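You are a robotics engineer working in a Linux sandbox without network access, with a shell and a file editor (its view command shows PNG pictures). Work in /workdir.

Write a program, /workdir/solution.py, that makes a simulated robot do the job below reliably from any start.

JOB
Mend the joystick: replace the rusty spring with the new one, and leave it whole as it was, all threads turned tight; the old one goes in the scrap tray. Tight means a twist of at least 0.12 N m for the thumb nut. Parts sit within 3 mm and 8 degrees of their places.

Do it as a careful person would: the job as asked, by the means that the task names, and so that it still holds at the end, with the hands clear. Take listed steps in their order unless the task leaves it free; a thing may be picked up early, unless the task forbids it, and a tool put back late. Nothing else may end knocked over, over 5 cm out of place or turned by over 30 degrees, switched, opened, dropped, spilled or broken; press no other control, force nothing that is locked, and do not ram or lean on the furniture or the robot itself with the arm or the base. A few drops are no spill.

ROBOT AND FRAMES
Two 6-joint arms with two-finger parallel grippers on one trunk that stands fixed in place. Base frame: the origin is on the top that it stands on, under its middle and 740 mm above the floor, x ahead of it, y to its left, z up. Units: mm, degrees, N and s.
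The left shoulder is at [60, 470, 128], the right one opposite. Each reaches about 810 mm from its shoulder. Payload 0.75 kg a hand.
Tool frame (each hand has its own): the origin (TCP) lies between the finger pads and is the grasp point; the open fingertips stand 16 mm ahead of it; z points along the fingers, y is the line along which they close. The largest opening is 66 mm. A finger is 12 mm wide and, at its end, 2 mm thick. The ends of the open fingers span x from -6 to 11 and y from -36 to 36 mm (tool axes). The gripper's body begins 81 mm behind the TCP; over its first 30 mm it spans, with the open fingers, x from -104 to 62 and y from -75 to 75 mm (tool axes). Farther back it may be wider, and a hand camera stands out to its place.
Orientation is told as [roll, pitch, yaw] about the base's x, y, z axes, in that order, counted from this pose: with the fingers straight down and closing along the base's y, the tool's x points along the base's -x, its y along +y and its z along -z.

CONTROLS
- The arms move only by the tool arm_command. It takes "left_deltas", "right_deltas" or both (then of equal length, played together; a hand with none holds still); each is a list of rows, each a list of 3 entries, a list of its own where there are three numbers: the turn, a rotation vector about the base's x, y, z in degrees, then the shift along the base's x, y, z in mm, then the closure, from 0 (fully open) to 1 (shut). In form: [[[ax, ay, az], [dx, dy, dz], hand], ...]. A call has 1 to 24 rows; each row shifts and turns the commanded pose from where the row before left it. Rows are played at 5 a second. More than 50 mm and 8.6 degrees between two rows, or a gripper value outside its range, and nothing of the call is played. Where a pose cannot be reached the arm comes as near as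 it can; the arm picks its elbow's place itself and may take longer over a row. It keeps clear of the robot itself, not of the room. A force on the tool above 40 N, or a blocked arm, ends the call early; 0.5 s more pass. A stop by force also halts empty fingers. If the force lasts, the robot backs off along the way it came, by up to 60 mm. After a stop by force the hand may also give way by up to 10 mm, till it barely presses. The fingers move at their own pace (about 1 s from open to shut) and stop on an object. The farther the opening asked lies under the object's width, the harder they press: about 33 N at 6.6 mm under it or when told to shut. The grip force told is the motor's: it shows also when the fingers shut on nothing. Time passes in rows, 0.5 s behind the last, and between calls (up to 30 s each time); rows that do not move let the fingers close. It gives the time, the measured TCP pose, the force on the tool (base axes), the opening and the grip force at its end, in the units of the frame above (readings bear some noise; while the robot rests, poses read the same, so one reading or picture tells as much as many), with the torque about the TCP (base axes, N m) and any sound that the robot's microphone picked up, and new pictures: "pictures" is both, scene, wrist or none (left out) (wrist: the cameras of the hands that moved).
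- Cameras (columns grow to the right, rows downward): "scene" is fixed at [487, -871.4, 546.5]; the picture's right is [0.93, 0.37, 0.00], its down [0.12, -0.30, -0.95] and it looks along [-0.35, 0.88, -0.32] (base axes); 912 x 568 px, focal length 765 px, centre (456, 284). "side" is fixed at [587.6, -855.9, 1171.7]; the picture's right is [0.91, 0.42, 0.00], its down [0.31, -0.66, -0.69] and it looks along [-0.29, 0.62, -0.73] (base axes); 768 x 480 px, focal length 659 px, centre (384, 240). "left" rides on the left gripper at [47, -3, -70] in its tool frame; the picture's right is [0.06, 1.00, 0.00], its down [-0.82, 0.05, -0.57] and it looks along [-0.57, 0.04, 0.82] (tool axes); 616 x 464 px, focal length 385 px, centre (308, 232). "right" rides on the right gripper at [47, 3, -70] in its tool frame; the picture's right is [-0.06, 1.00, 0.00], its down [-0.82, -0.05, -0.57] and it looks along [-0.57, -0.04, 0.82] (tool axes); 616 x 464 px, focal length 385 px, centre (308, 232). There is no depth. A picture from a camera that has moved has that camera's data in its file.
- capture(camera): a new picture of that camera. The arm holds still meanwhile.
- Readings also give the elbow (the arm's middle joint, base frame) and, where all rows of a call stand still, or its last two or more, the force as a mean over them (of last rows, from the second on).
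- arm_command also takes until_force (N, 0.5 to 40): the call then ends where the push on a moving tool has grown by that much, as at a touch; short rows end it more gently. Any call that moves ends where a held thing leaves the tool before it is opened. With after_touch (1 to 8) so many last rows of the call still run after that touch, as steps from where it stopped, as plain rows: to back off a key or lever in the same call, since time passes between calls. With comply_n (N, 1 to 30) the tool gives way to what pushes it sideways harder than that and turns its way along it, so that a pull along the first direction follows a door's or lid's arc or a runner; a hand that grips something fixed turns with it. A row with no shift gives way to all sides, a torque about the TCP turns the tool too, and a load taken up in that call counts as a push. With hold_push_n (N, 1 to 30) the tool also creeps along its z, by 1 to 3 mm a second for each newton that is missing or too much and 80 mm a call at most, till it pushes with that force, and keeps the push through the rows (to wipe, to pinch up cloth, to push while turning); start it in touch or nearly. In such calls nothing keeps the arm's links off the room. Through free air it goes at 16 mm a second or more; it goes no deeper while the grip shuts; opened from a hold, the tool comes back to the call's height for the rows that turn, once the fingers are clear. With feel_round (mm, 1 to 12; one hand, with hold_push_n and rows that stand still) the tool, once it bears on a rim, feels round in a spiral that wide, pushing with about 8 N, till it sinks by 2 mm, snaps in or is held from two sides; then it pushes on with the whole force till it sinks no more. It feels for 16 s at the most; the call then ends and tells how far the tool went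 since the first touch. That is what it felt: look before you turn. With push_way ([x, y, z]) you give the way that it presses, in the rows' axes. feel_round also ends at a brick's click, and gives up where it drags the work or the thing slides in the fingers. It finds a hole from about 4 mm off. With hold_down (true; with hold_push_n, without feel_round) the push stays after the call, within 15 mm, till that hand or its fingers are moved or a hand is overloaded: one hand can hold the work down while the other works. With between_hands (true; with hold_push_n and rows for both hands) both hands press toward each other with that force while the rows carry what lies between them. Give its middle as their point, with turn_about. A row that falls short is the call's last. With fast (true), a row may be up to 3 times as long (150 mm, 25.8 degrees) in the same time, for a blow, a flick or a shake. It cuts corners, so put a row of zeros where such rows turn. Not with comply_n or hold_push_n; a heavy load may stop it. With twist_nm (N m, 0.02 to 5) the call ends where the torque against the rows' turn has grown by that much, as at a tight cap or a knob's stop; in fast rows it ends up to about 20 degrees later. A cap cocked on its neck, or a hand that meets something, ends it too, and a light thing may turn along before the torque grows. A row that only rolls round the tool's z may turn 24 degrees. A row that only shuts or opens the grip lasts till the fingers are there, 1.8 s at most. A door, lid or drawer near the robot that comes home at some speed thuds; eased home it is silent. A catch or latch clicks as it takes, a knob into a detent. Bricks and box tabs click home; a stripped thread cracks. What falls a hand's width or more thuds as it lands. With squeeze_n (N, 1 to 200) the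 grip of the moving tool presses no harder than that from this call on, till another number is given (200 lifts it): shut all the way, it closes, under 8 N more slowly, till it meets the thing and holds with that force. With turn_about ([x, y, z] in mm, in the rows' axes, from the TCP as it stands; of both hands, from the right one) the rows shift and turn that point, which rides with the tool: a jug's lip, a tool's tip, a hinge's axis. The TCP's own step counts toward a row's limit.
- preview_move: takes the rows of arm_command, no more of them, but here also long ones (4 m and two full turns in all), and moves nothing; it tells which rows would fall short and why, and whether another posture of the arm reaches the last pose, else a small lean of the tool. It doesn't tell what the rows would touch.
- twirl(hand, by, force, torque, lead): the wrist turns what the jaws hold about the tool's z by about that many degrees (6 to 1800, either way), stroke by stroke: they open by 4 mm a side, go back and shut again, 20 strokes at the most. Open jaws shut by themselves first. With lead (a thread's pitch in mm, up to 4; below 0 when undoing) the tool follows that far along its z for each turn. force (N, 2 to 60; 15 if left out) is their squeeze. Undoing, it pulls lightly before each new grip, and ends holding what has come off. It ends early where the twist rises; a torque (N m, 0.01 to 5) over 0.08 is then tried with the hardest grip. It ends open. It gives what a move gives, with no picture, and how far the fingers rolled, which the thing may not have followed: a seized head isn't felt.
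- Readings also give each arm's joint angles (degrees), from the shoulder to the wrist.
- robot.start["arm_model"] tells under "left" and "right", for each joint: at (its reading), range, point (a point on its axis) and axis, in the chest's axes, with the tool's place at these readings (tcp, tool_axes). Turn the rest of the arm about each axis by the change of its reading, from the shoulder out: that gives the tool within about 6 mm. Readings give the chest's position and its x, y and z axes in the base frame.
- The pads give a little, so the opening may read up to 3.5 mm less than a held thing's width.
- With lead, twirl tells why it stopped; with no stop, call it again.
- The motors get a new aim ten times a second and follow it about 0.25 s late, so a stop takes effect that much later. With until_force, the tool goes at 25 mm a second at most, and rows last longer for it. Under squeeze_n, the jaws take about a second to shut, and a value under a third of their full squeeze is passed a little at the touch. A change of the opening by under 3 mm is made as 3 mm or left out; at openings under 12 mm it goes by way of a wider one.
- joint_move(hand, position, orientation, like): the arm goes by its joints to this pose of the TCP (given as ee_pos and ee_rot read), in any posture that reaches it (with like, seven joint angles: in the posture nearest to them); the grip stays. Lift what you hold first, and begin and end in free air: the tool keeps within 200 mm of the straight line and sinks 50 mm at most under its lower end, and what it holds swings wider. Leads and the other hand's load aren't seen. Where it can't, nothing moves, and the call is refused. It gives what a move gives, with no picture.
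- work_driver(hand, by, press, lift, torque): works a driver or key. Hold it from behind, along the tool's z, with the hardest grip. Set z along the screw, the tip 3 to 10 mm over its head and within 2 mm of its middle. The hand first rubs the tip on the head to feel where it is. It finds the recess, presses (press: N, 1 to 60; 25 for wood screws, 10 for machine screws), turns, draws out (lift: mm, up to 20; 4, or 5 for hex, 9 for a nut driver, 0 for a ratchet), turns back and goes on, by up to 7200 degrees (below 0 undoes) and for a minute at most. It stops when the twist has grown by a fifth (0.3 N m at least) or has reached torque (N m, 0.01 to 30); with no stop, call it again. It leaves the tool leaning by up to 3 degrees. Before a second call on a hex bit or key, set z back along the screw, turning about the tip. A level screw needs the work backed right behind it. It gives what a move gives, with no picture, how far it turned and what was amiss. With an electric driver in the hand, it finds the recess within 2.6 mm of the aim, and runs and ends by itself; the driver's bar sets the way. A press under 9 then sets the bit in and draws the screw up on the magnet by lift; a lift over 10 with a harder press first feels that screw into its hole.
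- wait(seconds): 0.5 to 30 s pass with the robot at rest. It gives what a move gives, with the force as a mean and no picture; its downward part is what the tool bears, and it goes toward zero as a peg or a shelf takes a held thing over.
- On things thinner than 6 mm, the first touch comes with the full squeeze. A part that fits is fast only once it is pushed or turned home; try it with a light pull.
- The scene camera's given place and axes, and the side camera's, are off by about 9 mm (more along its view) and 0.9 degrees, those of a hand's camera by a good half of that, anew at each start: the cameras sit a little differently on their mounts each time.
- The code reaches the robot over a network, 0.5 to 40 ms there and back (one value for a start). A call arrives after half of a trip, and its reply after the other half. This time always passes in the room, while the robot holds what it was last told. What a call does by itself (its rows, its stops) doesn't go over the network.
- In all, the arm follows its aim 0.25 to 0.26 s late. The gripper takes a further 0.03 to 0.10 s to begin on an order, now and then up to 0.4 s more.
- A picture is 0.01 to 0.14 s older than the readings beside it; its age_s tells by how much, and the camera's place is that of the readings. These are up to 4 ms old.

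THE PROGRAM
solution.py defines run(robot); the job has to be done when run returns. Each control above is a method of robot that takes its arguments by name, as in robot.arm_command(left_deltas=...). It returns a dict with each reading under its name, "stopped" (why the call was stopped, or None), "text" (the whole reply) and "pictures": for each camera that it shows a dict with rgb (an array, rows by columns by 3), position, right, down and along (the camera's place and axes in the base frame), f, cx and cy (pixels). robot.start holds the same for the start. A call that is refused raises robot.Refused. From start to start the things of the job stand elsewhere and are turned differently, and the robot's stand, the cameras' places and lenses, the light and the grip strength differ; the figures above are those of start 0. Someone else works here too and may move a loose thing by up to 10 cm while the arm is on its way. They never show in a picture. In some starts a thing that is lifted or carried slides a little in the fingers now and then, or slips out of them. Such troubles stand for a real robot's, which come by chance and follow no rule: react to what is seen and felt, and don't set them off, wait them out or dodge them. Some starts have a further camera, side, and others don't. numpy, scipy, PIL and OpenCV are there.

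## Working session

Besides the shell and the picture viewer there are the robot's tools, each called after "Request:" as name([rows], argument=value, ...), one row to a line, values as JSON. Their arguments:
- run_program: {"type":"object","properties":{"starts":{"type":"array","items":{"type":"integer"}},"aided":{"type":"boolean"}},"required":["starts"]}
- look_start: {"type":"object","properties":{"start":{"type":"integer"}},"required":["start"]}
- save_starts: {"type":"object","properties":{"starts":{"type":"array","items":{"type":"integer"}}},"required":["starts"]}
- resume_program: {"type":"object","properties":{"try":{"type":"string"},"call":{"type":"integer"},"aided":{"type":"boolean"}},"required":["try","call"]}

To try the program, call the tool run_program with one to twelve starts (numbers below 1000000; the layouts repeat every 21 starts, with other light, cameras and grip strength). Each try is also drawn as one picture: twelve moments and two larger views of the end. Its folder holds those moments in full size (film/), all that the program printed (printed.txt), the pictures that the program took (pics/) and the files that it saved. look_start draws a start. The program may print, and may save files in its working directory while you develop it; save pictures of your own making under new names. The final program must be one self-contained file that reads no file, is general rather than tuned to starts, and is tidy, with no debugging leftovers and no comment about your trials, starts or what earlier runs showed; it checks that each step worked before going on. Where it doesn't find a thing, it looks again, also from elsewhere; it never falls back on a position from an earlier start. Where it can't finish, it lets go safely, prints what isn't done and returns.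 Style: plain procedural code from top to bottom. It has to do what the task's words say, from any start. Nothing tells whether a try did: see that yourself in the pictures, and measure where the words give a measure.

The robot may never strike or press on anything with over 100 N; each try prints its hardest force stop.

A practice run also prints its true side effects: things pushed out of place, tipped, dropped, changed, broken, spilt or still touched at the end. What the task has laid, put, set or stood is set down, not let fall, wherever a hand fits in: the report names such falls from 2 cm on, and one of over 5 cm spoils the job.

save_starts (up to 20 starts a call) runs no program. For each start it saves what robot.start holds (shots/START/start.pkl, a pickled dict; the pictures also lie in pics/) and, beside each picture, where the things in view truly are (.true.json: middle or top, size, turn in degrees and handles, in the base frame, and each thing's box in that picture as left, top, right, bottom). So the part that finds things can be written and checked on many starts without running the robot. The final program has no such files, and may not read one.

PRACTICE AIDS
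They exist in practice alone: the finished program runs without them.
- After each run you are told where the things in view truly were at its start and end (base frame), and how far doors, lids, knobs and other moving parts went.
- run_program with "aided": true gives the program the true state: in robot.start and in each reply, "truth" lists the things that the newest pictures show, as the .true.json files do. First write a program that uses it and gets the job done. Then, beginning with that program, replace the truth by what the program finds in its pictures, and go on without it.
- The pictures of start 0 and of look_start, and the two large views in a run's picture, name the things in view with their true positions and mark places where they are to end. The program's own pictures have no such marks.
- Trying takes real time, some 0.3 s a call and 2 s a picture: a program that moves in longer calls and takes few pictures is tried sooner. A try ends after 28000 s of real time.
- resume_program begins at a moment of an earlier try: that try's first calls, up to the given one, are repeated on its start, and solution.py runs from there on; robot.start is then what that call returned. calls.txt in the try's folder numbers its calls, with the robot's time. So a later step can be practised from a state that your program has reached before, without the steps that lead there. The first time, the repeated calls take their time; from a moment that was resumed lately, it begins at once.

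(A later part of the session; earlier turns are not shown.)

Request:
run_program(starts=[100,101,102,103,104,105,106,107,108,109,110,111])

```text
start 100: the program ran to its end; ended at 1382 s after 1009 calls; force stops 0; side effects: none; picture: runs/045_start100/film.png
truly, at the start (base frame, mm): new spring middle [23.0, 99.0, 15.0], turned 114.0 degrees; spring cup middle [150.0, 100.0, 88.0], turned -90.0 degrees; spacer collar middle [150.0, 100.0, 104.0], turned -90.0 degrees; hand rest middle [150.0, 100.0, 120.0], turned -90.0 degrees; rubber grip middle [150.0, 100.0, 158.0], turned -90.0 degrees; stick head middle [148.0, 100.0, 204.0], turned -90.0 degrees; thumb nut middle [150.0, 100.0, 229.0], turned -90.0 degrees; end cap middle [150.0, 100.0, 246.0], turned -90.0 degrees; rusty spring middle [150.0, 100.0, 65.0], turned -90.0 degrees; scrap top [80.0, -200.0, 4.0], turned -90.0 degrees; pliers middle [453.0, -443.0, 8.0], turned -75.0 degrees; joystick leaflet middle [419.0, 481.0, 133.0], turned -98.0 degrees; joystick base middle [150.0, 100.0, 123.0], turned -90.0 degrees; torch middle [600.0, -400.0, 22.0], turned -100.0 degrees
truly, at the end (base frame, mm): new spring middle [149.0, 107.0, 65.0], turned -28.0 degrees; spring cup middle [148.0, 107.0, 88.0], turned -92.0 degrees; spacer collar middle [149.0, 107.0, 104.0], turned -102.0 degrees; hand rest middle [149.0, 107.0, 120.0], turned -92.0 degrees; rubber grip middle [149.0, 107.0, 158.0], turned -92.0 degrees; stick head middle [147.0, 107.0, 204.0], turned -92.0 degrees; thumb nut middle [149.0, 107.0, 229.0], turned 134.0 degrees; end cap middle [149.0, 107.0, 246.0], turned -82.0 degrees; rusty spring middle [81.0, -199.0, 19.0], turned 20.0 degrees; scrap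 top [80.0, -200.0, 4.0], turned -90.0 degrees; joystick leaflet middle [419.0, 481.0, 133.0], turned -98.0 degrees; pliers middle [453.0, -443.0, 8.0], turned -75.0 degrees
done True 1005

start 101: the program ran to its end; ended at 1447 s after 1073 calls; force stops 0; side effects: none; picture: runs/045_start101/film.png
truly, at the start (base frame, mm): new spring middle [126.0, 249.0, 15.0], turned -22.0 degrees; spring cup middle [150.0, 100.0, 88.0], turned -90.0 degrees; spacer collar middle [150.0, 100.0, 104.0], turned -90.0 degrees; hand rest middle [150.0, 100.0, 120.0], turned -90.0 degrees; rubber grip middle [150.0, 100.0, 158.0], turned -90.0 degrees; stick head middle [148.0, 100.0, 204.0], turned -90.0 degrees; thumb nut middle [150.0, 100.0, 229.0], turned -90.0 degrees; end cap middle [150.0, 100.0, 246.0], turned -90.0 degrees; rusty spring middle [150.0, 100.0, 65.0], turned -90.0 degrees; scrap top [80.0, -200.0, 4.0], turned -90.0 degrees; joystick leaflet middle [398.0, 259.0, 133.0], turned -99.0 degrees; pliers middle [453.0, -443.0, 8.0], turned -75.0 degrees; joystick base middle [150.0, 100.0, 123.0], turned -90.0 degrees; torch middle [600.0, -400.0, 22.0], turned -100.0 degrees
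truly, at the end (base frame, mm): new spring middle [149.0, 101.0, 65.0], turned 130.0 degrees; spring cup middle [150.0, 102.0, 88.0], turned -99.0 degrees; spacer collar middle [150.0, 102.0, 104.0], turned -100.0 degrees; hand rest middle [150.0, 102.0, 120.0], turned -90.0 degrees; rubber grip middle [149.0, 102.0, 158.0], turned -90.0 degrees; stick head middle [148.0, 102.0, 204.0], turned -90.0 degrees; thumb nut middle [150.0, 102.0, 229.0], turned 112.0 degrees; end cap middle [150.0, 102.0, 246.0], turned -69.0 degrees; rusty spring middle [80.0, -200.0, 19.0], turned -41.0 degrees; scrap top [80.0, -200.0, 4.0], turned -90.0 degrees; joystick leaflet middle [398.0, 259.0, 133.0], turned -99.0 degrees; pliers middle [453.0, -443.0, 8.0], turned -75.0 degrees
done True 1069
[l c765 v97 t1036] inspect rest FAILED q 0.85

start 102: the program ran to its end; ended at 1385 s after 1045 calls; force stops 0; side effects: none; picture: runs/045_start102/film.png
truly, at the start (base frame, mm): new spring middle [23.0, 336.0, 15.0], turned -165.0 degrees; spring cup middle [150.0, 100.0, 88.0], turned -90.0 degrees; spacer collar middle [150.0, 100.0, 104.0], turned -90.0 degrees; hand rest middle [150.0, 100.0, 120.0], turned -90.0 degrees; rubber grip middle [150.0, 100.0, 158.0], turned -90.0 degrees; stick head middle [148.0, 100.0, 204.0], turned -90.0 degrees; thumb nut middle [150.0, 100.0, 229.0], turned -90.0 degrees; end cap middle [150.0, 100.0, 246.0], turned -90.0 degrees; rusty spring middle [150.0, 100.0, 65.0], turned -90.0 degrees; scrap top [80.0, -200.0, 4.0], turned -90.0 degrees; joystick leaflet middle [418.0, 413.0, 133.0], turned -78.0 degrees; pliers middle [453.0, -443.0, 8.0], turned -75.0 degrees; torch middle [600.0, -400.0, 22.0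], turned -100.0 degrees; joystick base middle [150.0, 100.0, 123.0], turned -90.0 degrees
truly, at the end (base frame, mm): new spring middle [144.0, 105.0, 65.0], turned -59.0 degrees; spring cup middle [143.0, 106.0, 88.0], turned -163.0 degrees; spacer collar middle [144.0, 107.0, 104.0], turned -94.0 degrees; hand rest middle [144.0, 106.0, 120.0], turned -95.0 degrees; rubber grip middle [144.0, 106.0, 158.0], turned -95.0 degrees; stick head middle [142.0, 107.0, 204.0], turned -95.0 degrees; thumb nut middle [144.0, 106.0, 229.0], turned 133.0 degrees; end cap middle [144.0, 106.0, 246.0], turned -106.0 degrees; rusty spring middle [68.0, -199.0, 19.0], turned -50.0 degrees; scrap top [80.0, -200.0, 4.0], turned -90.0 degrees; joystick leaflet middle [418.0, 413.0, 133.0], turned -78.0 degrees; pliers middle [453.0, -443.0, 8.0], turned -75.0 degrees
done True 1041
[l c625 v82 t828] hunted cup [41.5 44.2 0. 0. 0. 0. ]
[l c780 v101 t1027] FAILED closing on grip width 53.8 miss [ 0.1 -1.3 3.8 -0.4 -0.2 -0. ] F [ 1.1 -10.6 -0.8]
[l c972 v125 t1298] inspect nut FAILED q 0.78
[l c974 v126 t1300] inspect nut FAILED q 0.88

start 103: the program ran to its end; ended at 1453 s after 1079 calls; force stops 0; side effects: none; picture: runs/045_start103/film.png
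truly, at the start (base frame, mm): new spring middle [33.0, 142.0, 15.0], turned 7.0 degrees; spring cup middle [150.0, 100.0, 88.0], turned -90.0 degrees; spacer collar middle [150.0, 100.0, 104.0], turned -90.0 degrees; hand rest middle [150.0, 100.0, 120.0], turned -90.0 degrees; rubber grip middle [150.0, 100.0, 158.0], turned -90.0 degrees; stick head middle [148.0, 100.0, 204.0], turned -90.0 degrees; thumb nut middle [150.0, 100.0, 229.0], turned -90.0 degrees; end cap middle [150.0, 100.0, 246.0], turned -90.0 degrees; rusty spring middle [150.0, 100.0, 65.0], turned -90.0 degrees; scrap top [80.0, -200.0, 4.0], turned -90.0 degrees; joystick leaflet middle [423.0, 465.0, 133.0], turned -94.0 degrees; pliers middle [453.0, -443.0, 8.0], turned -75.0 degrees; joystick base middle [150.0, 100.0, 123.0], turned -90.0 degrees; torch middle [600.0, -400.0, 22.0], turned -100.0 degrees
truly, at the end (base frame, mm): new spring middle [150.0, 105.0, 65.0], turned 178.0 degrees; spring cup middle [149.0, 105.0, 88.0], turned -89.0 degrees; spacer collar middle [150.0, 106.0, 104.0], turned -88.0 degrees; hand rest middle [150.0, 105.0, 120.0], turned -89.0 degrees; rubber grip middle [149.0, 104.0, 158.0], turned -89.0 degrees; stick head middle [148.0, 105.0, 204.0], turned -88.0 degrees; thumb nut middle [150.0, 105.0, 229.0], turned 116.0 degrees; end cap middle [150.0, 105.0, 246.0], turned -90.0 degrees; rusty spring middle [80.0, -200.0, 19.0], turned -40.0 degrees; scrap top [80.0, -200.0, 4.0], turned -90.0 degrees; joystick leaflet middle [423.0, 465.0, 133.0], turned -94.0 degrees; pliers middle [453.0, -443.0, 8.0], turned -75.0 degrees
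done True 1075
[l c860 v108 t1151] FAILED closing on head width 66.0 miss [ 0.2 -1.1 4.6 -0.3 0. -0.1] F [ 0.6 -11.9 -0.7]

start 104: the program ran to its end; ended at 1367 s after 1013 calls; force stops 0; side effects: none; picture: runs/045_start104/film.png
truly, at the start (base frame, mm): new spring middle [196.0, 292.0, 15.0], turned -113.0 degrees; spring cup middle [150.0, 100.0, 88.0], turned -90.0 degrees; spacer collar middle [150.0, 100.0, 104.0], turned -90.0 degrees; hand rest middle [150.0, 100.0, 120.0], turned -90.0 degrees; rubber grip middle [150.0, 100.0, 158.0], turned -90.0 degrees; stick head middle [148.0, 100.0, 204.0], turned -90.0 degrees; thumb nut middle [150.0, 100.0, 229.0], turned -90.0 degrees; end cap middle [150.0, 100.0, 246.0], turned -90.0 degrees; rusty spring middle [150.0, 100.0, 65.0], turned -90.0 degrees; scrap top [80.0, -200.0, 4.0], turned -90.0 degrees; joystick leaflet middle [397.0, 443.0, 133.0], turned -76.0 degrees; pliers middle [453.0, -443.0, 8.0], turned -75.0 degrees; joystick base middle [150.0, 100.0, 123.0], turned -90.0 degrees; torch middle [600.0, -400.0, 22.0], turned -100.0 degrees
truly, at the end (base frame, mm): new spring middle [151.0, 101.0, 65.0], turned -64.0 degrees; spring cup middle [150.0, 102.0, 88.0], turned -84.0 degrees; spacer collar middle [150.0, 102.0, 104.0], turned -90.0 degrees; hand rest middle [149.0, 102.0, 120.0], turned -90.0 degrees; rubber grip middle [150.0, 101.0, 158.0], turned -88.0 degrees; stick head middle [149.0, 101.0, 204.0], turned -90.0 degrees; thumb nut middle [150.0, 102.0, 229.0], turned 125.0 degrees; end cap middle [150.0, 102.0, 246.0], turned -102.0 degrees; rusty spring middle [79.0, -200.0, 19.0], turned -41.0 degrees; scrap top [80.0, -200.0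, 4.0], turned -90.0 degrees; joystick leaflet middle [397.0, 443.0, 133.0], turned -76.0 degrees; pliers middle [453.0, -443.0, 8.0], turned -75.0 degrees
done True 1009

start 105: the program ran to its end; ended at 1420 s after 1042 calls; force stops 0; side effects: none; picture: runs/045_start105/film.png
truly, at the start (base frame, mm): new spring middle [247.0, -160.0, 15.0], turned 172.0 degrees; spring cup middle [150.0, 100.0, 88.0], turned 90.0 degrees; spacer collar middle [150.0, 100.0, 104.0], turned 90.0 degrees; hand rest middle [150.0, 100.0, 120.0], turned 90.0 degrees; rubber grip middle [150.0, 100.0, 158.0], turned 90.0 degrees; stick head middle [152.0, 100.0, 204.0], turned 90.0 degrees; thumb nut middle [150.0, 100.0, 229.0], turned 90.0 degrees; end cap middle [150.0, 100.0, 246.0], turned 90.0 degrees; rusty spring middle [150.0, 100.0, 65.0], turned 90.0 degrees; scrap top [220.0, 400.0, 4.0], turned 90.0 degrees; scrap tray middle [220.0, 400.0, 13.0], turned 90.0 degrees; joystick base middle [150.0, 100.0, 123.0], turned 90.0 degrees
truly, at the end (base frame, mm): new spring middle [149.0, 109.0, 65.0], turned 58.0 degrees; spring cup middle [148.0, 109.0, 88.0], turned 111.0 degrees; spacer collar middle [149.0, 110.0, 104.0], turned 78.0 degrees; hand rest middle [149.0, 109.0, 120.0], turned 89.0 degrees; rubber grip middle [149.0, 109.0, 158.0], turned 89.0 degrees; stick head middle [150.0, 109.0, 204.0], turned 89.0 degrees; thumb nut middle [149.0, 109.0, 229.0], turned -68.0 degrees; end cap middle [149.0, 109.0, 246.0], turned 98.0 degrees; rusty spring middle [220.0, 400.0, 19.0], turned 90.0 degrees; scrap top [220.0, 400.0, 4.0], turned 90.0 degrees; scrap tray middle [220.0, 400.0, 13.0], turned 90.0 degrees
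done True 1038
[l c635 v82 t873] hunted cup [ 6.6 -59.2 0. 0. 0. 0. ]

start 106: the program ran to its end; ended at 1318 s after 987 calls; force stops 0; side effects: none; picture: runs/045_start106/film.png
truly, at the start (base frame, mm): new spring middle [22.0, 248.0, 15.0], turned -38.0 degrees; spring cup middle [150.0, 100.0, 88.0], turned -90.0 degrees; spacer collar middle [150.0, 100.0, 104.0], turned -90.0 degrees; hand rest middle [150.0, 100.0, 120.0], turned -90.0 degrees; rubber grip middle [150.0, 100.0, 158.0], turned -90.0 degrees; stick head middle [148.0, 100.0, 204.0], turned -90.0 degrees; thumb nut middle [150.0, 100.0, 229.0], turned -90.0 degrees; end cap middle [150.0, 100.0, 246.0], turned -90.0 degrees; rusty spring middle [150.0, 100.0, 65.0], turned -90.0 degrees; scrap top [80.0, -200.0, 4.0], turned -90.0 degrees; joystick leaflet middle [484.0, 341.0, 133.0], turned -96.0 degrees; pliers middle [453.0, -443.0, 8.0], turned -75.0 degrees; torch middle [600.0, -400.0, 22.0], turned -100.0 degrees; joystick base middle [150.0, 100.0, 123.0], turned -90.0 degrees
truly, at the end (base frame, mm): new spring middle [154.0, 117.0, 65.0], turned 74.0 degrees; spring cup middle [152.0, 118.0, 88.0], turned -96.0 degrees; spacer collar middle [154.0, 118.0, 104.0], turned -87.0 degrees; hand rest middle [153.0, 118.0, 120.0], turned -88.0 degrees; rubber grip middle [152.0, 117.0, 158.0], turned -87.0 degrees; stick head middle [151.0, 117.0, 204.0], turned -88.0 degrees; thumb nut middle [153.0, 118.0, 229.0], turned 143.0 degrees; end cap middle [153.0, 118.0, 246.0], turned -105.0 degrees; rusty spring middle [80.0, -201.0, 19.0], turned -30.0 degrees; scrap top [80.0, -200.0, 4.0], turned -90.0 degrees; joystick leaflet middle [484.0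, 341.0, 133.0], turned -96.0 degrees; pliers middle [453.0, -443.0, 8.0], turned -75.0 degrees
done True 983
[l c600 v77 t803] inspect new spring FAILED q 0.35

start 107: the program ran to its end; ended at 1336 s after 985 calls; force stops 0; side effects: none; picture: runs/045_start107/film.png
truly, at the start (base frame, mm): new spring middle [135.0, 337.0, 15.0], turned -89.0 degrees; spring cup middle [100.0, 150.0, 88.0], turned -90.0 degrees; spacer collar middle [100.0, 150.0, 104.0], turned -90.0 degrees; hand rest middle [100.0, 150.0, 120.0], turned -90.0 degrees; rubber grip middle [100.0, 150.0, 158.0], turned -90.0 degrees; stick head middle [98.0, 150.0, 204.0], turned -90.0 degrees; thumb nut middle [100.0, 150.0, 229.0], turned -90.0 degrees; end cap middle [100.0, 150.0, 246.0], turned -90.0 degrees; rusty spring middle [100.0, 150.0, 65.0], turned -90.0 degrees; scrap top [30.0, -150.0, 4.0], turned -90.0 degrees; pliers middle [403.0, -393.0, 8.0], turned -75.0 degrees; joystick leaflet middle [480.0, 418.0, 133.0], turned -93.0 degrees; torch middle [550.0, -350.0, 22.0], turned -100.0 degrees
truly, at the end (base frame, mm): new spring middle [102.0, 154.0, 65.0], turned -61.0 degrees; spring cup middle [102.0, 154.0, 88.0], turned -98.0 degrees; spacer collar middle [102.0, 154.0, 104.0], turned -98.0 degrees; hand rest middle [101.0, 154.0, 120.0], turned -88.0 degrees; rubber grip middle [102.0, 154.0, 158.0], turned -88.0 degrees; stick head middle [101.0, 154.0, 204.0], turned -89.0 degrees; thumb nut middle [102.0, 153.0, 229.0], turned 148.0 degrees; end cap middle [102.0, 153.0, 246.0], turned -91.0 degrees; rusty spring middle [17.0, -151.0, 19.0], turned -30.0 degrees; scrap top [30.0, -150.0, 4.0], turned -90.0 degrees; joystick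 leaflet middle [480.0, 418.0, 133.0], turned -93.0 degrees; pliers middle [403.0, -393.0, 8.0], turned -75.0 degrees; torch middle [550.0, -350.0, 22.0], turned -100.0 degrees
done True 981
[l c820 v110 t1093] hunted nut [-25.4 -44.8 0. 0. 0. -0. ]

start 108: the program ran to its end; ended at 1361 s after 1023 calls; force stops 0; side effects: none; picture: runs/045_start108/film.png
truly, at the start (base frame, mm): new spring middle [97.0, 287.0, 15.0], turned -51.0 degrees; spring cup middle [100.0, 150.0, 88.0], turned -90.0 degrees; spacer collar middle [100.0, 150.0, 104.0], turned -90.0 degrees; hand rest middle [100.0, 150.0, 120.0], turned -90.0 degrees; rubber grip middle [100.0, 150.0, 158.0], turned -90.0 degrees; stick head middle [98.0, 150.0, 204.0], turned -90.0 degrees; thumb nut middle [100.0, 150.0, 229.0], turned -90.0 degrees; end cap middle [100.0, 150.0, 246.0], turned -90.0 degrees; rusty spring middle [100.0, 150.0, 65.0], turned -90.0 degrees; scrap top [30.0, -150.0, 4.0], turned -90.0 degrees; joystick leaflet middle [389.0, 527.0, 133.0], turned -102.0 degrees; pliers middle [403.0, -393.0, 8.0], turned -75.0 degrees; torch middle [550.0, -350.0, 22.0], turned -100.0 degrees
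truly, at the end (base frame, mm): new spring middle [100.0, 151.0, 65.0], turned 9.0 degrees; spring cup middle [100.0, 151.0, 88.0], turned -90.0 degrees; spacer collar middle [100.0, 151.0, 104.0], turned -90.0 degrees; hand rest middle [99.0, 151.0, 120.0], turned -90.0 degrees; rubber grip middle [99.0, 151.0, 158.0], turned -90.0 degrees; stick head middle [99.0, 151.0, 204.0], turned -90.0 degrees; thumb nut middle [100.0, 151.0, 229.0], turned -163.0 degrees; end cap middle [100.0, 151.0, 246.0], turned -122.0 degrees; rusty spring middle [29.0, -151.0, 19.0], turned 170.0 degrees; scrap top [30.0, -150.0, 4.0], turned -90.0 degrees; joystick leaflet middle [389.0, 527.0, 133.0], turned -102.0 degrees; pliers middle [403.0, -393.0, 8.0], turned -75.0 degrees; torch middle [550.0, -350.0, 22.0], turned -100.0 degrees
done True 1019
[l c740 v98 t988] FAILED closing on grip width 53.6 miss [ 0.1 -2.4 4. -0.6 -0.1 -0.1] F [ 0.5 -1.4 -4.8]

start 109: the program ran to its end; ended at 1284 s after 981 calls; force stops 0; side effects: none; picture: runs/045_start109/film.png
truly, at the start (base frame, mm): new spring middle [36.0, 299.0, 15.0], turned -126.0 degrees; spring cup middle [150.0, 100.0, 88.0], turned -90.0 degrees; spacer collar middle [150.0, 100.0, 104.0], turned -90.0 degrees; hand rest middle [150.0, 100.0, 120.0], turned -90.0 degrees; rubber grip middle [150.0, 100.0, 158.0], turned -90.0 degrees; stick head middle [148.0, 100.0, 204.0], turned -90.0 degrees; thumb nut middle [150.0, 100.0, 229.0], turned -90.0 degrees; end cap middle [150.0, 100.0, 246.0], turned -90.0 degrees; rusty spring middle [150.0, 100.0, 65.0], turned -90.0 degrees; scrap top [80.0, -200.0, 4.0], turned -90.0 degrees; pliers middle [453.0, -443.0, 8.0], turned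 -75.0 degrees; joystick leaflet middle [387.0, 506.0, 133.0], turned -72.0 degrees; joystick base middle [150.0, 100.0, 123.0], turned -90.0 degrees; torch middle [600.0, -400.0, 22.0], turned -100.0 degrees
truly, at the end (base frame, mm): new spring middle [151.0, 111.0, 65.0], turned -33.0 degrees; spring cup middle [150.0, 111.0, 88.0], turned -90.0 degrees; spacer collar middle [151.0, 111.0, 104.0], turned -98.0 degrees; hand rest middle [150.0, 111.0, 120.0], turned -87.0 degrees; rubber grip middle [150.0, 110.0, 158.0], turned -87.0 degrees; stick head middle [149.0, 110.0, 204.0], turned -88.0 degrees; thumb nut middle [151.0, 110.0, 229.0], turned -141.0 degrees; end cap middle [151.0, 110.0, 246.0], turned -32.0 degrees; rusty spring middle [80.0, -200.0, 19.0], turned -11.0 degrees; scrap top [80.0, -200.0, 4.0], turned -90.0 degrees; joystick leaflet middle [387.0, 506.0, 133.0], turned -72.0 degrees; pliers middle [453.0, -443.0, 8.0], turned -75.0 degrees
done True 977

start 110: the program ran to its end; ended at 1434 s after 1035 calls; force stops 0; side effects: none; picture: runs/045_start110/film.png
truly, at the start (base frame, mm): new spring middle [14.0, 248.0, 15.0], turned -48.0 degrees; spring cup middle [150.0, 50.0, 88.0], turned -90.0 degrees; spacer collar middle [150.0, 50.0, 104.0], turned -90.0 degrees; hand rest middle [150.0, 50.0, 120.0], turned -90.0 degrees; rubber grip middle [150.0, 50.0, 158.0], turned -90.0 degrees; stick head middle [148.0, 50.0, 204.0], turned -90.0 degrees; thumb nut middle [150.0, 50.0, 229.0], turned -90.0 degrees; end cap middle [150.0, 50.0, 246.0], turned -90.0 degrees; rusty spring middle [150.0, 50.0, 65.0], turned -90.0 degrees; scrap top [80.0, -250.0, 4.0], turned -90.0 degrees; joystick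 leaflet middle [383.0, 339.0, 133.0], turned -89.0 degrees; pliers middle [453.0, -493.0, 8.0], turned -75.0 degrees; torch middle [600.0, -450.0, 22.0], turned -100.0 degrees; joystick base middle [150.0, 50.0, 123.0], turned -90.0 degrees; scrap tray middle [80.0, -250.0, 13.0], turned -90.0 degrees
truly, at the end (base frame, mm): new spring middle [144.0, 62.0, 65.0], turned 96.0 degrees; spring cup middle [144.0, 62.0, 88.0], turned -110.0 degrees; spacer collar middle [145.0, 62.0, 104.0], turned -106.0 degrees; hand rest middle [145.0, 62.0, 120.0], turned -97.0 degrees; rubber grip middle [144.0, 62.0, 158.0], turned -97.0 degrees; stick head middle [144.0, 62.0, 204.0], turned -97.0 degrees; thumb nut middle [145.0, 61.0, 229.0], turned 110.0 degrees; end cap middle [145.0, 61.0, 246.0], turned -6.0 degrees; rusty spring middle [82.0, -252.0, 19.0], turned -59.0 degrees; scrap top [80.0, -250.0, 4.0], turned -90.0 degrees; joystick leaflet middle [383.0, 339.0, 133.0], turned -89.0 degrees; pliers middle [453.0, -493.0, 8.0], turned -75.0 degrees
done True 1031

start 111: the program ran to its end; ended at 1352 s after 999 calls; force stops 0; side effects: none; picture: runs/045_start111/film.png
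truly, at the start (base frame, mm): new spring middle [78.0, 340.0, 15.0], turned 112.0 degrees; spring cup middle [150.0, 150.0, 88.0], turned -90.0 degrees; spacer collar middle [150.0, 150.0, 104.0], turned -90.0 degrees; hand rest middle [150.0, 150.0, 120.0], turned -90.0 degrees; rubber grip middle [150.0, 150.0, 158.0], turned -90.0 degrees; stick head middle [148.0, 150.0, 204.0], turned -90.0 degrees; thumb nut middle [150.0, 150.0, 229.0], turned -90.0 degrees; end cap middle [150.0, 150.0, 246.0], turned -90.0 degrees; rusty spring middle [150.0, 150.0, 65.0], turned -90.0 degrees; scrap top [80.0, -150.0, 4.0], turned -90.0 degrees; joystick leaflet middle [480.0, 362.0, 133.0], turned -105.0 degrees; pliers middle [453.0, -393.0, 8.0], turned -75.0 degrees; joystick base middle [150.0, 150.0, 123.0], turned -90.0 degrees; torch middle [600.0, -350.0, 22.0], turned -100.0 degrees
truly, at the end (base frame, mm): new spring middle [151.0, 152.0, 65.0], turned -178.0 degrees; spring cup middle [150.0, 154.0, 88.0], turned -89.0 degrees; spacer collar middle [150.0, 154.0, 104.0], turned -89.0 degrees; hand rest middle [150.0, 153.0, 120.0], turned -90.0 degrees; rubber grip middle [150.0, 152.0, 158.0], turned -89.0 degrees; stick head middle [148.0, 152.0, 204.0], turned -86.0 degrees; thumb nut middle [150.0, 153.0, 229.0], turned 85.0 degrees; end cap middle [150.0, 153.0, 246.0], turned -92.0 degrees; rusty spring middle [80.0, -150.0, 19.0], turned 19.0 degrees; scrap top [80.0, -150.0, 4.0], turned -90.0 degrees; joystick leaflet middle [480.0, 362.0, 133.0], turned -105.0 degrees; pliers middle [453.0, -393.0, 8.0], turned -75.0 degrees
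done True 995
```

View /workdir/runs/045_start106/film.png

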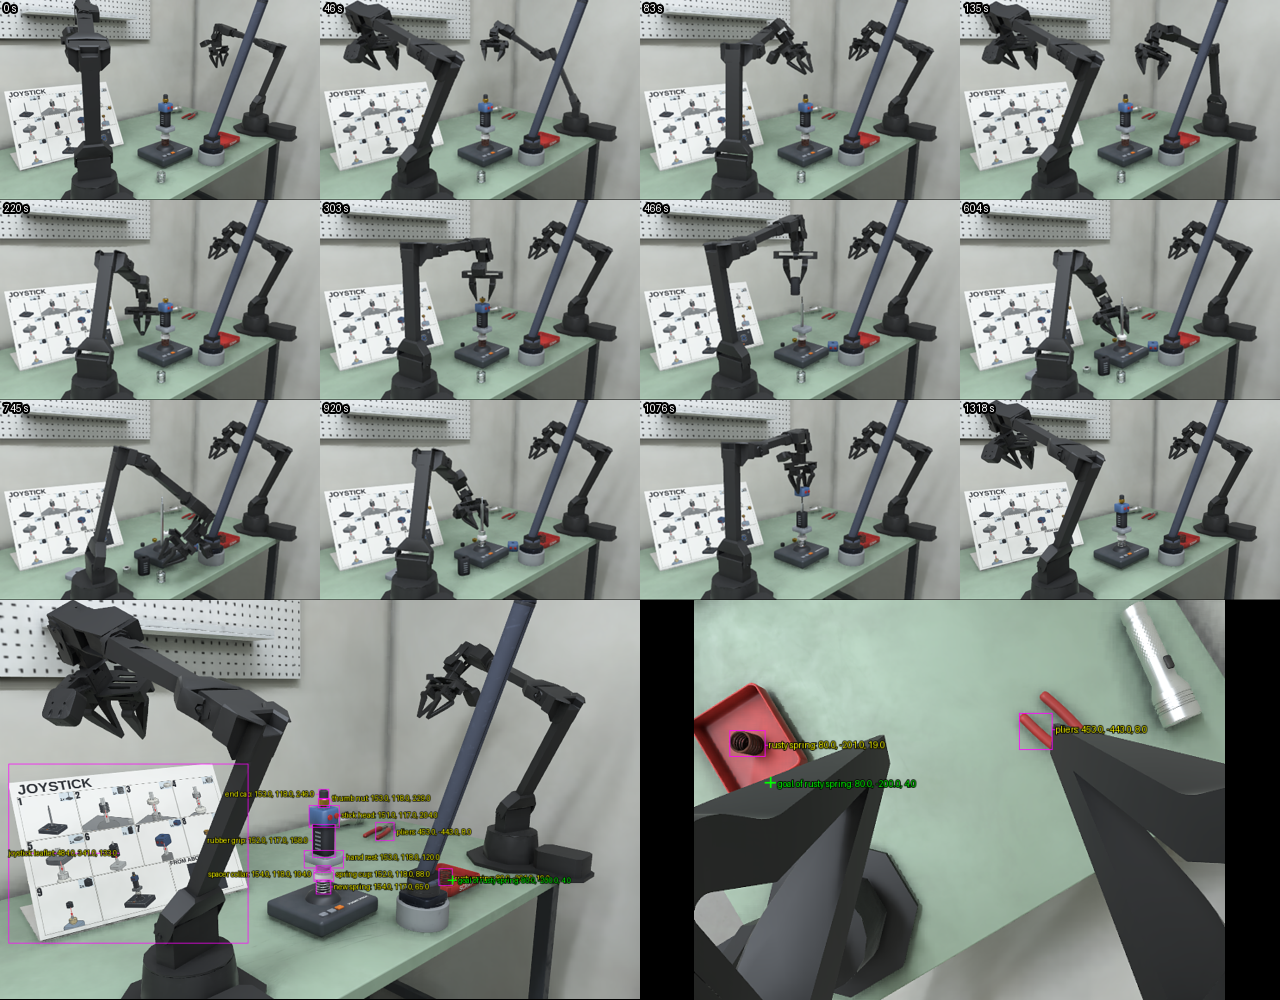

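```bash
cd /workdir; for s in 100 101 102 103 104 105 106 107 108 109 110 111; do echo "== $s"; sed -n '/install nut/,/install cap/p' runs/045_start$s/log.txt | grep -E "stroke|!!" | tail -5 | sed 's/  */ /g' | cut -c1-170; done
```

```text
== 100
[l c938 v121 t1291] stroke 5 turned -319 width 19.5 T [-0.13, 0.22, 0.14] F [0.4 0.2 0.2]
[l c945 v122 t1304] !! stopped in row 21 (left hand): the torque grew by the amount asked; the commanded pose is now the me [] [150.5 106.9 243. ] [ 0.6 -1.1 0.1]
[l c945 v122 t1304] stroke 6 turned -271 width 19.5 T [0.0, 0.06, -0.21] F [ 0.6 -1.1 0.1]
[l c954 v123 t1315] !! stopped in row 3 (left hand): the torque grew by the amount asked; the commanded pose is now the mea [] [149.5 107.9 242.2] [ 0. 0.5 -0.4]
[l c954 v123 t1315] stroke 7 turned -2 width 19.5 T [-0.08, 0.01, -0.2] F [ 0. 0.5 -0.4]
== 101
[l c997 v125 t1346] stroke 5 turned -318 width 19.8 T [-0.1, -0.11, 0.17] F [-0.9 0.3 4.1]
[l c1006 v126 t1362] !! stopped in row 20 (left hand): the torque grew by the amount asked; the commanded pose is now the me [] [150.9 106.3 242.3] [ 1.6 -1.9 1.8]
[l c1006 v126 t1362] stroke 6 turned -259 width 19.5 T [0.13, -0.07, -0.29] F [ 1.6 -1.9 1.8]
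[l c1016 v127 t1375] !! stopped in row 7 (left hand): the torque grew by the amount asked; the commanded pose is now the mea [] [150.6 105.9 241.3] [-0.1 -1. 1.5]
[l c1016 v127 t1375] stroke 7 turned -18 width 19.2 T [0.06, -0.05, -0.28] F [-0.1 -1. 1.5]
== 102
[l c968 v124 t1293] stroke 6 turned -319 width 15.5 T [-0.06, -0.16, 0.27] F [-1. -3.7 -0.2]
[l c980 v127 t1307] !! stopped in row 2 (left hand): the torque grew by the amount asked; the commanded pose is now the mea [] [139.1 107.7 241.9] [-1. 7. -0.6]
[l c980 v127 t1307] stroke 7 turned -4 width 19.8 T [-0.18, -0.08, -0.22] F [-1. 7. -0.6]
[l c990 v128 t1320] !! stopped in row 10 (left hand): the torque grew by the amount asked; the commanded pose is now the me [] [140.2 106.8 242.6] [ 0.7 -1.4 0.9]
[l c990 v128 t1320] stroke 8 turned -31 width 19.4 T [-0.14, 0.01, -0.23] F [ 0.7 -1.4 0.9]
== 103
[l c1004 v124 t1355] stroke 5 turned -318 width 19.8 T [-0.14, 0.01, 0.13] F [-1.2 1. 0.6]
[l c1011 v125 t1369] !! stopped in row 19 (left hand): the torque grew by the amount asked; the commanded pose is now the me [] [148.3 105.5 241.9] [ 0.3 -0.5 -0.2]
[l c1011 v125 t1369] stroke 6 turned -254 width 19.6 T [0.02, -0.05, -0.29] F [ 0.3 -0.5 -0.2]
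[l c1021 v126 t1382] !! stopped in row 5 (left hand): the torque grew by the amount asked; the commanded pose is now the mea [] [148. 104.6 242.1] [ 0.2 -0.6 1. ]
[l c1021 v126 t1382] stroke 7 turned -16 width 19.4 T [0.12, -0.01, -0.28] F [ 0.2 -0.6 1. ]
== 104
[l c938 v119 t1271] stroke 5 turned -319 width 19.5 T [-0.09, -0.13, 0.13] F [-0.9 4.1 0.5]
[l c948 v120 t1287] !! stopped in row 19 (left hand): the torque grew by the amount asked; the commanded pose is now the me [] [151.3 100.3 242.2] [ 1.7 -2.2 2.7]
[l c948 v120 t1287] stroke 6 turned -254 width 19.8 T [0.06, 0.02, -0.3] F [ 1.7 -2.2 2.7]
[l c956 v121 t1298] !! stopped in row 4 (left hand): the torque grew by the amount asked; the commanded pose is now the mea [] [151.2 101.5 243.2] [ 1. -4.5 4.2]
[l c956 v121 t1298] stroke 7 turned -9 width 19.5 T [0.19, -0.01, -0.24] F [ 1. -4.5 4.2]
== 105
[l c960 v124 t1317] stroke 5 turned -319 width 20.0 T [-0.12, 0.03, 0.09] F [ 0.4 0.7 -0.3]
[l c969 v125 t1332] !! stopped in row 20 (left hand): the torque grew by the amount asked; the commanded pose is now the me [] [149.2 103.9 242.6] [ 1.9 -1.6 1.8]
[l c969 v125 t1332] stroke 6 turned -258 width 19.2 T [0.1, 0.13, -0.24] F [ 1.9 -1.6 1.8]
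[l c979 v126 t1345] !! stopped in row 7 (left hand): the torque grew by the amount asked; the commanded pose is now the mea [] [148.3 102.9 242.6] [ 0.9 -2.9 0.8]
[l c979 v126 t1345] stroke 7 turned -17 width 19.2 T [0.12, 0.0, -0.25] F [ 0.9 -2.9 0.8]
== 106
[l c905 v118 t1217] stroke 5 turned -317 width 19.7 T [0.1, -0.07, 0.13] F [-0.5 -2.7 3.2]
[l c919 v119 t1238] !! stopped in row 20 (left hand): the torque grew by the amount asked; the commanded pose is now the me [] [145.9 116.7 242.3] [ 0.5 -0.6 -0.5]
[l c919 v119 t1238] stroke 6 turned -262 width 19.7 T [0.0, 0.1, -0.24] F [ 0.5 -0.6 -0.5]
[l c928 v120 t1249] !! stopped in row 3 (left hand): the torque grew by the amount asked; the commanded pose is now the mea [] [149.1 118.4 242.8] [0.8 1.4 0. ]
[l c928 v120 t1249] stroke 7 turned -3 width 19.7 T [-0.06, -0.01, -0.35] F [0.8 1.4 0. ]
== 107
[l c906 v120 t1233] stroke 5 turned -319 width 19.5 T [0.17, -0.12, 0.14] F [-0.7 -1.1 0.5]
[l c918 v121 t1251] !! stopped in row 21 (left hand): the torque grew by the amount asked; the commanded pose is now the me [] [100.8 151.7 241.8] [ 0.2 1.8 -0.4]
[l c918 v121 t1251] stroke 6 turned -280 width 19.4 T [-0.16, 0.0, -0.22] F [ 0.2 1.8 -0.4]
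[l c927 v122 t1262] !! stopped in row 3 (left hand): the torque grew by the amount asked; the commanded pose is now the mea [] [100.1 153.3 241.4] [0.5 1.3 0. ]
[l c927 v122 t1262] stroke 7 turned -7 width 19.5 T [-0.08, 0.03, -0.27] F [0.5 1.3 0. ]
== 108
[l c950 v125 t1263] stroke 5 turned -319 width 19.8 T [-0.09, -0.24, 0.13] F [-3.4 -1. 0.2]
[l c962 v126 t1281] !! stopped in row 20 (left hand): the torque grew by the amount asked; the commanded pose is now the me [] [102.8 151.2 241.2] [ 1.4 2. -0.3]
[l c962 v126 t1281] stroke 6 turned -258 width 19.4 T [-0.08, 0.09, -0.28] F [ 1.4 2. -0.3]
[l c970 v127 t1293] !! stopped in row 7 (left hand): the torque grew by the amount asked; the commanded pose is now the mea [] [102.6 152.9 242.4] [ 1.2 -0.8 0. ]
[l c970 v127 t1293] stroke 7 turned -20 width 19.4 T [-0.06, -0.11, -0.25] F [ 1.2 -0.8 0. ]
== 109
[l c905 v119 t1189] stroke 5 turned -318 width 19.5 T [-0.17, -0.08, 0.09] F [ 0.4 -4.4 5.6]
[l c916 v120 t1206] !! stopped in row 21 (left hand): the torque grew by the amount asked; the commanded pose is now the me [] [151.7 110. 242.9] [0. 1. 0.]
[l c916 v120 t1206] stroke 6 turned -277 width 19.4 T [-0.13, 0.03, -0.25] F [0. 1. 0.]
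[l c925 v121 t1217] !! stopped in row 3 (left hand): the torque grew by the amount asked; the commanded pose is now the mea [] [149.9 109.9 242.3] [ 1.2 -0.8 0.2]
[l c925 v121 t1217] stroke 7 turned -4 width 19.4 T [-0.08, 0.03, -0.29] F [ 1.2 -0.8 0.2]
== 110
[l c955 v121 t1332] stroke 6 turned -319 width 17.6 T [0.09, -0.04, 0.12] F [-1.2 -4. -0.2]
[l c964 v122 t1344] !! stopped in row 3 (left hand): the torque grew by the amount asked; the commanded pose is now the mea [] [145.2 62.6 243.3] [-0.9 4.6 -0.1]
[l c964 v122 t1344] stroke 7 turned -21 width 19.6 T [-0.15, 0.03, -0.2] F [-0.9 4.6 -0.1]
[l c977 v123 t1357] !! stopped in row 7 (left hand): the torque grew by the amount asked; the commanded pose is now the mea [] [145.8 63.7 242.3] [0.3 3.3 0.1]
[l c977 v123 t1357] stroke 8 turned -18 width 19.4 T [-0.19, -0.03, -0.37] F [0.3 3.3 0.1]
== 111
[l c928 v124 t1261] stroke 5 turned -319 width 19.6 T [-0.09, -0.01, 0.11] F [-0.2 0.3 -2.1]
[l c936 v125 t1276] !! stopped in row 20 (left hand): the torque grew by the amount asked; the commanded pose is now the me [] [148.8 153.8 241.7] [ 0.4 -0.4 0.6]
[l c936 v125 t1276] stroke 6 turned -257 width 19.6 T [-0.05, -0.08, -0.21] F [ 0.4 -0.4 0.6]
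[l c945 v126 t1287] !! stopped in row 6 (left hand): the torque grew by the amount asked; the commanded pose is now the mea [] [148.3 152.5 242. ] [ 0.4 -0.5 0.4]
[l c945 v126 t1287] stroke 7 turned -16 width 19.4 T [0.08, -0.03, -0.23] F [ 0.4 -0.5 0.4]
```

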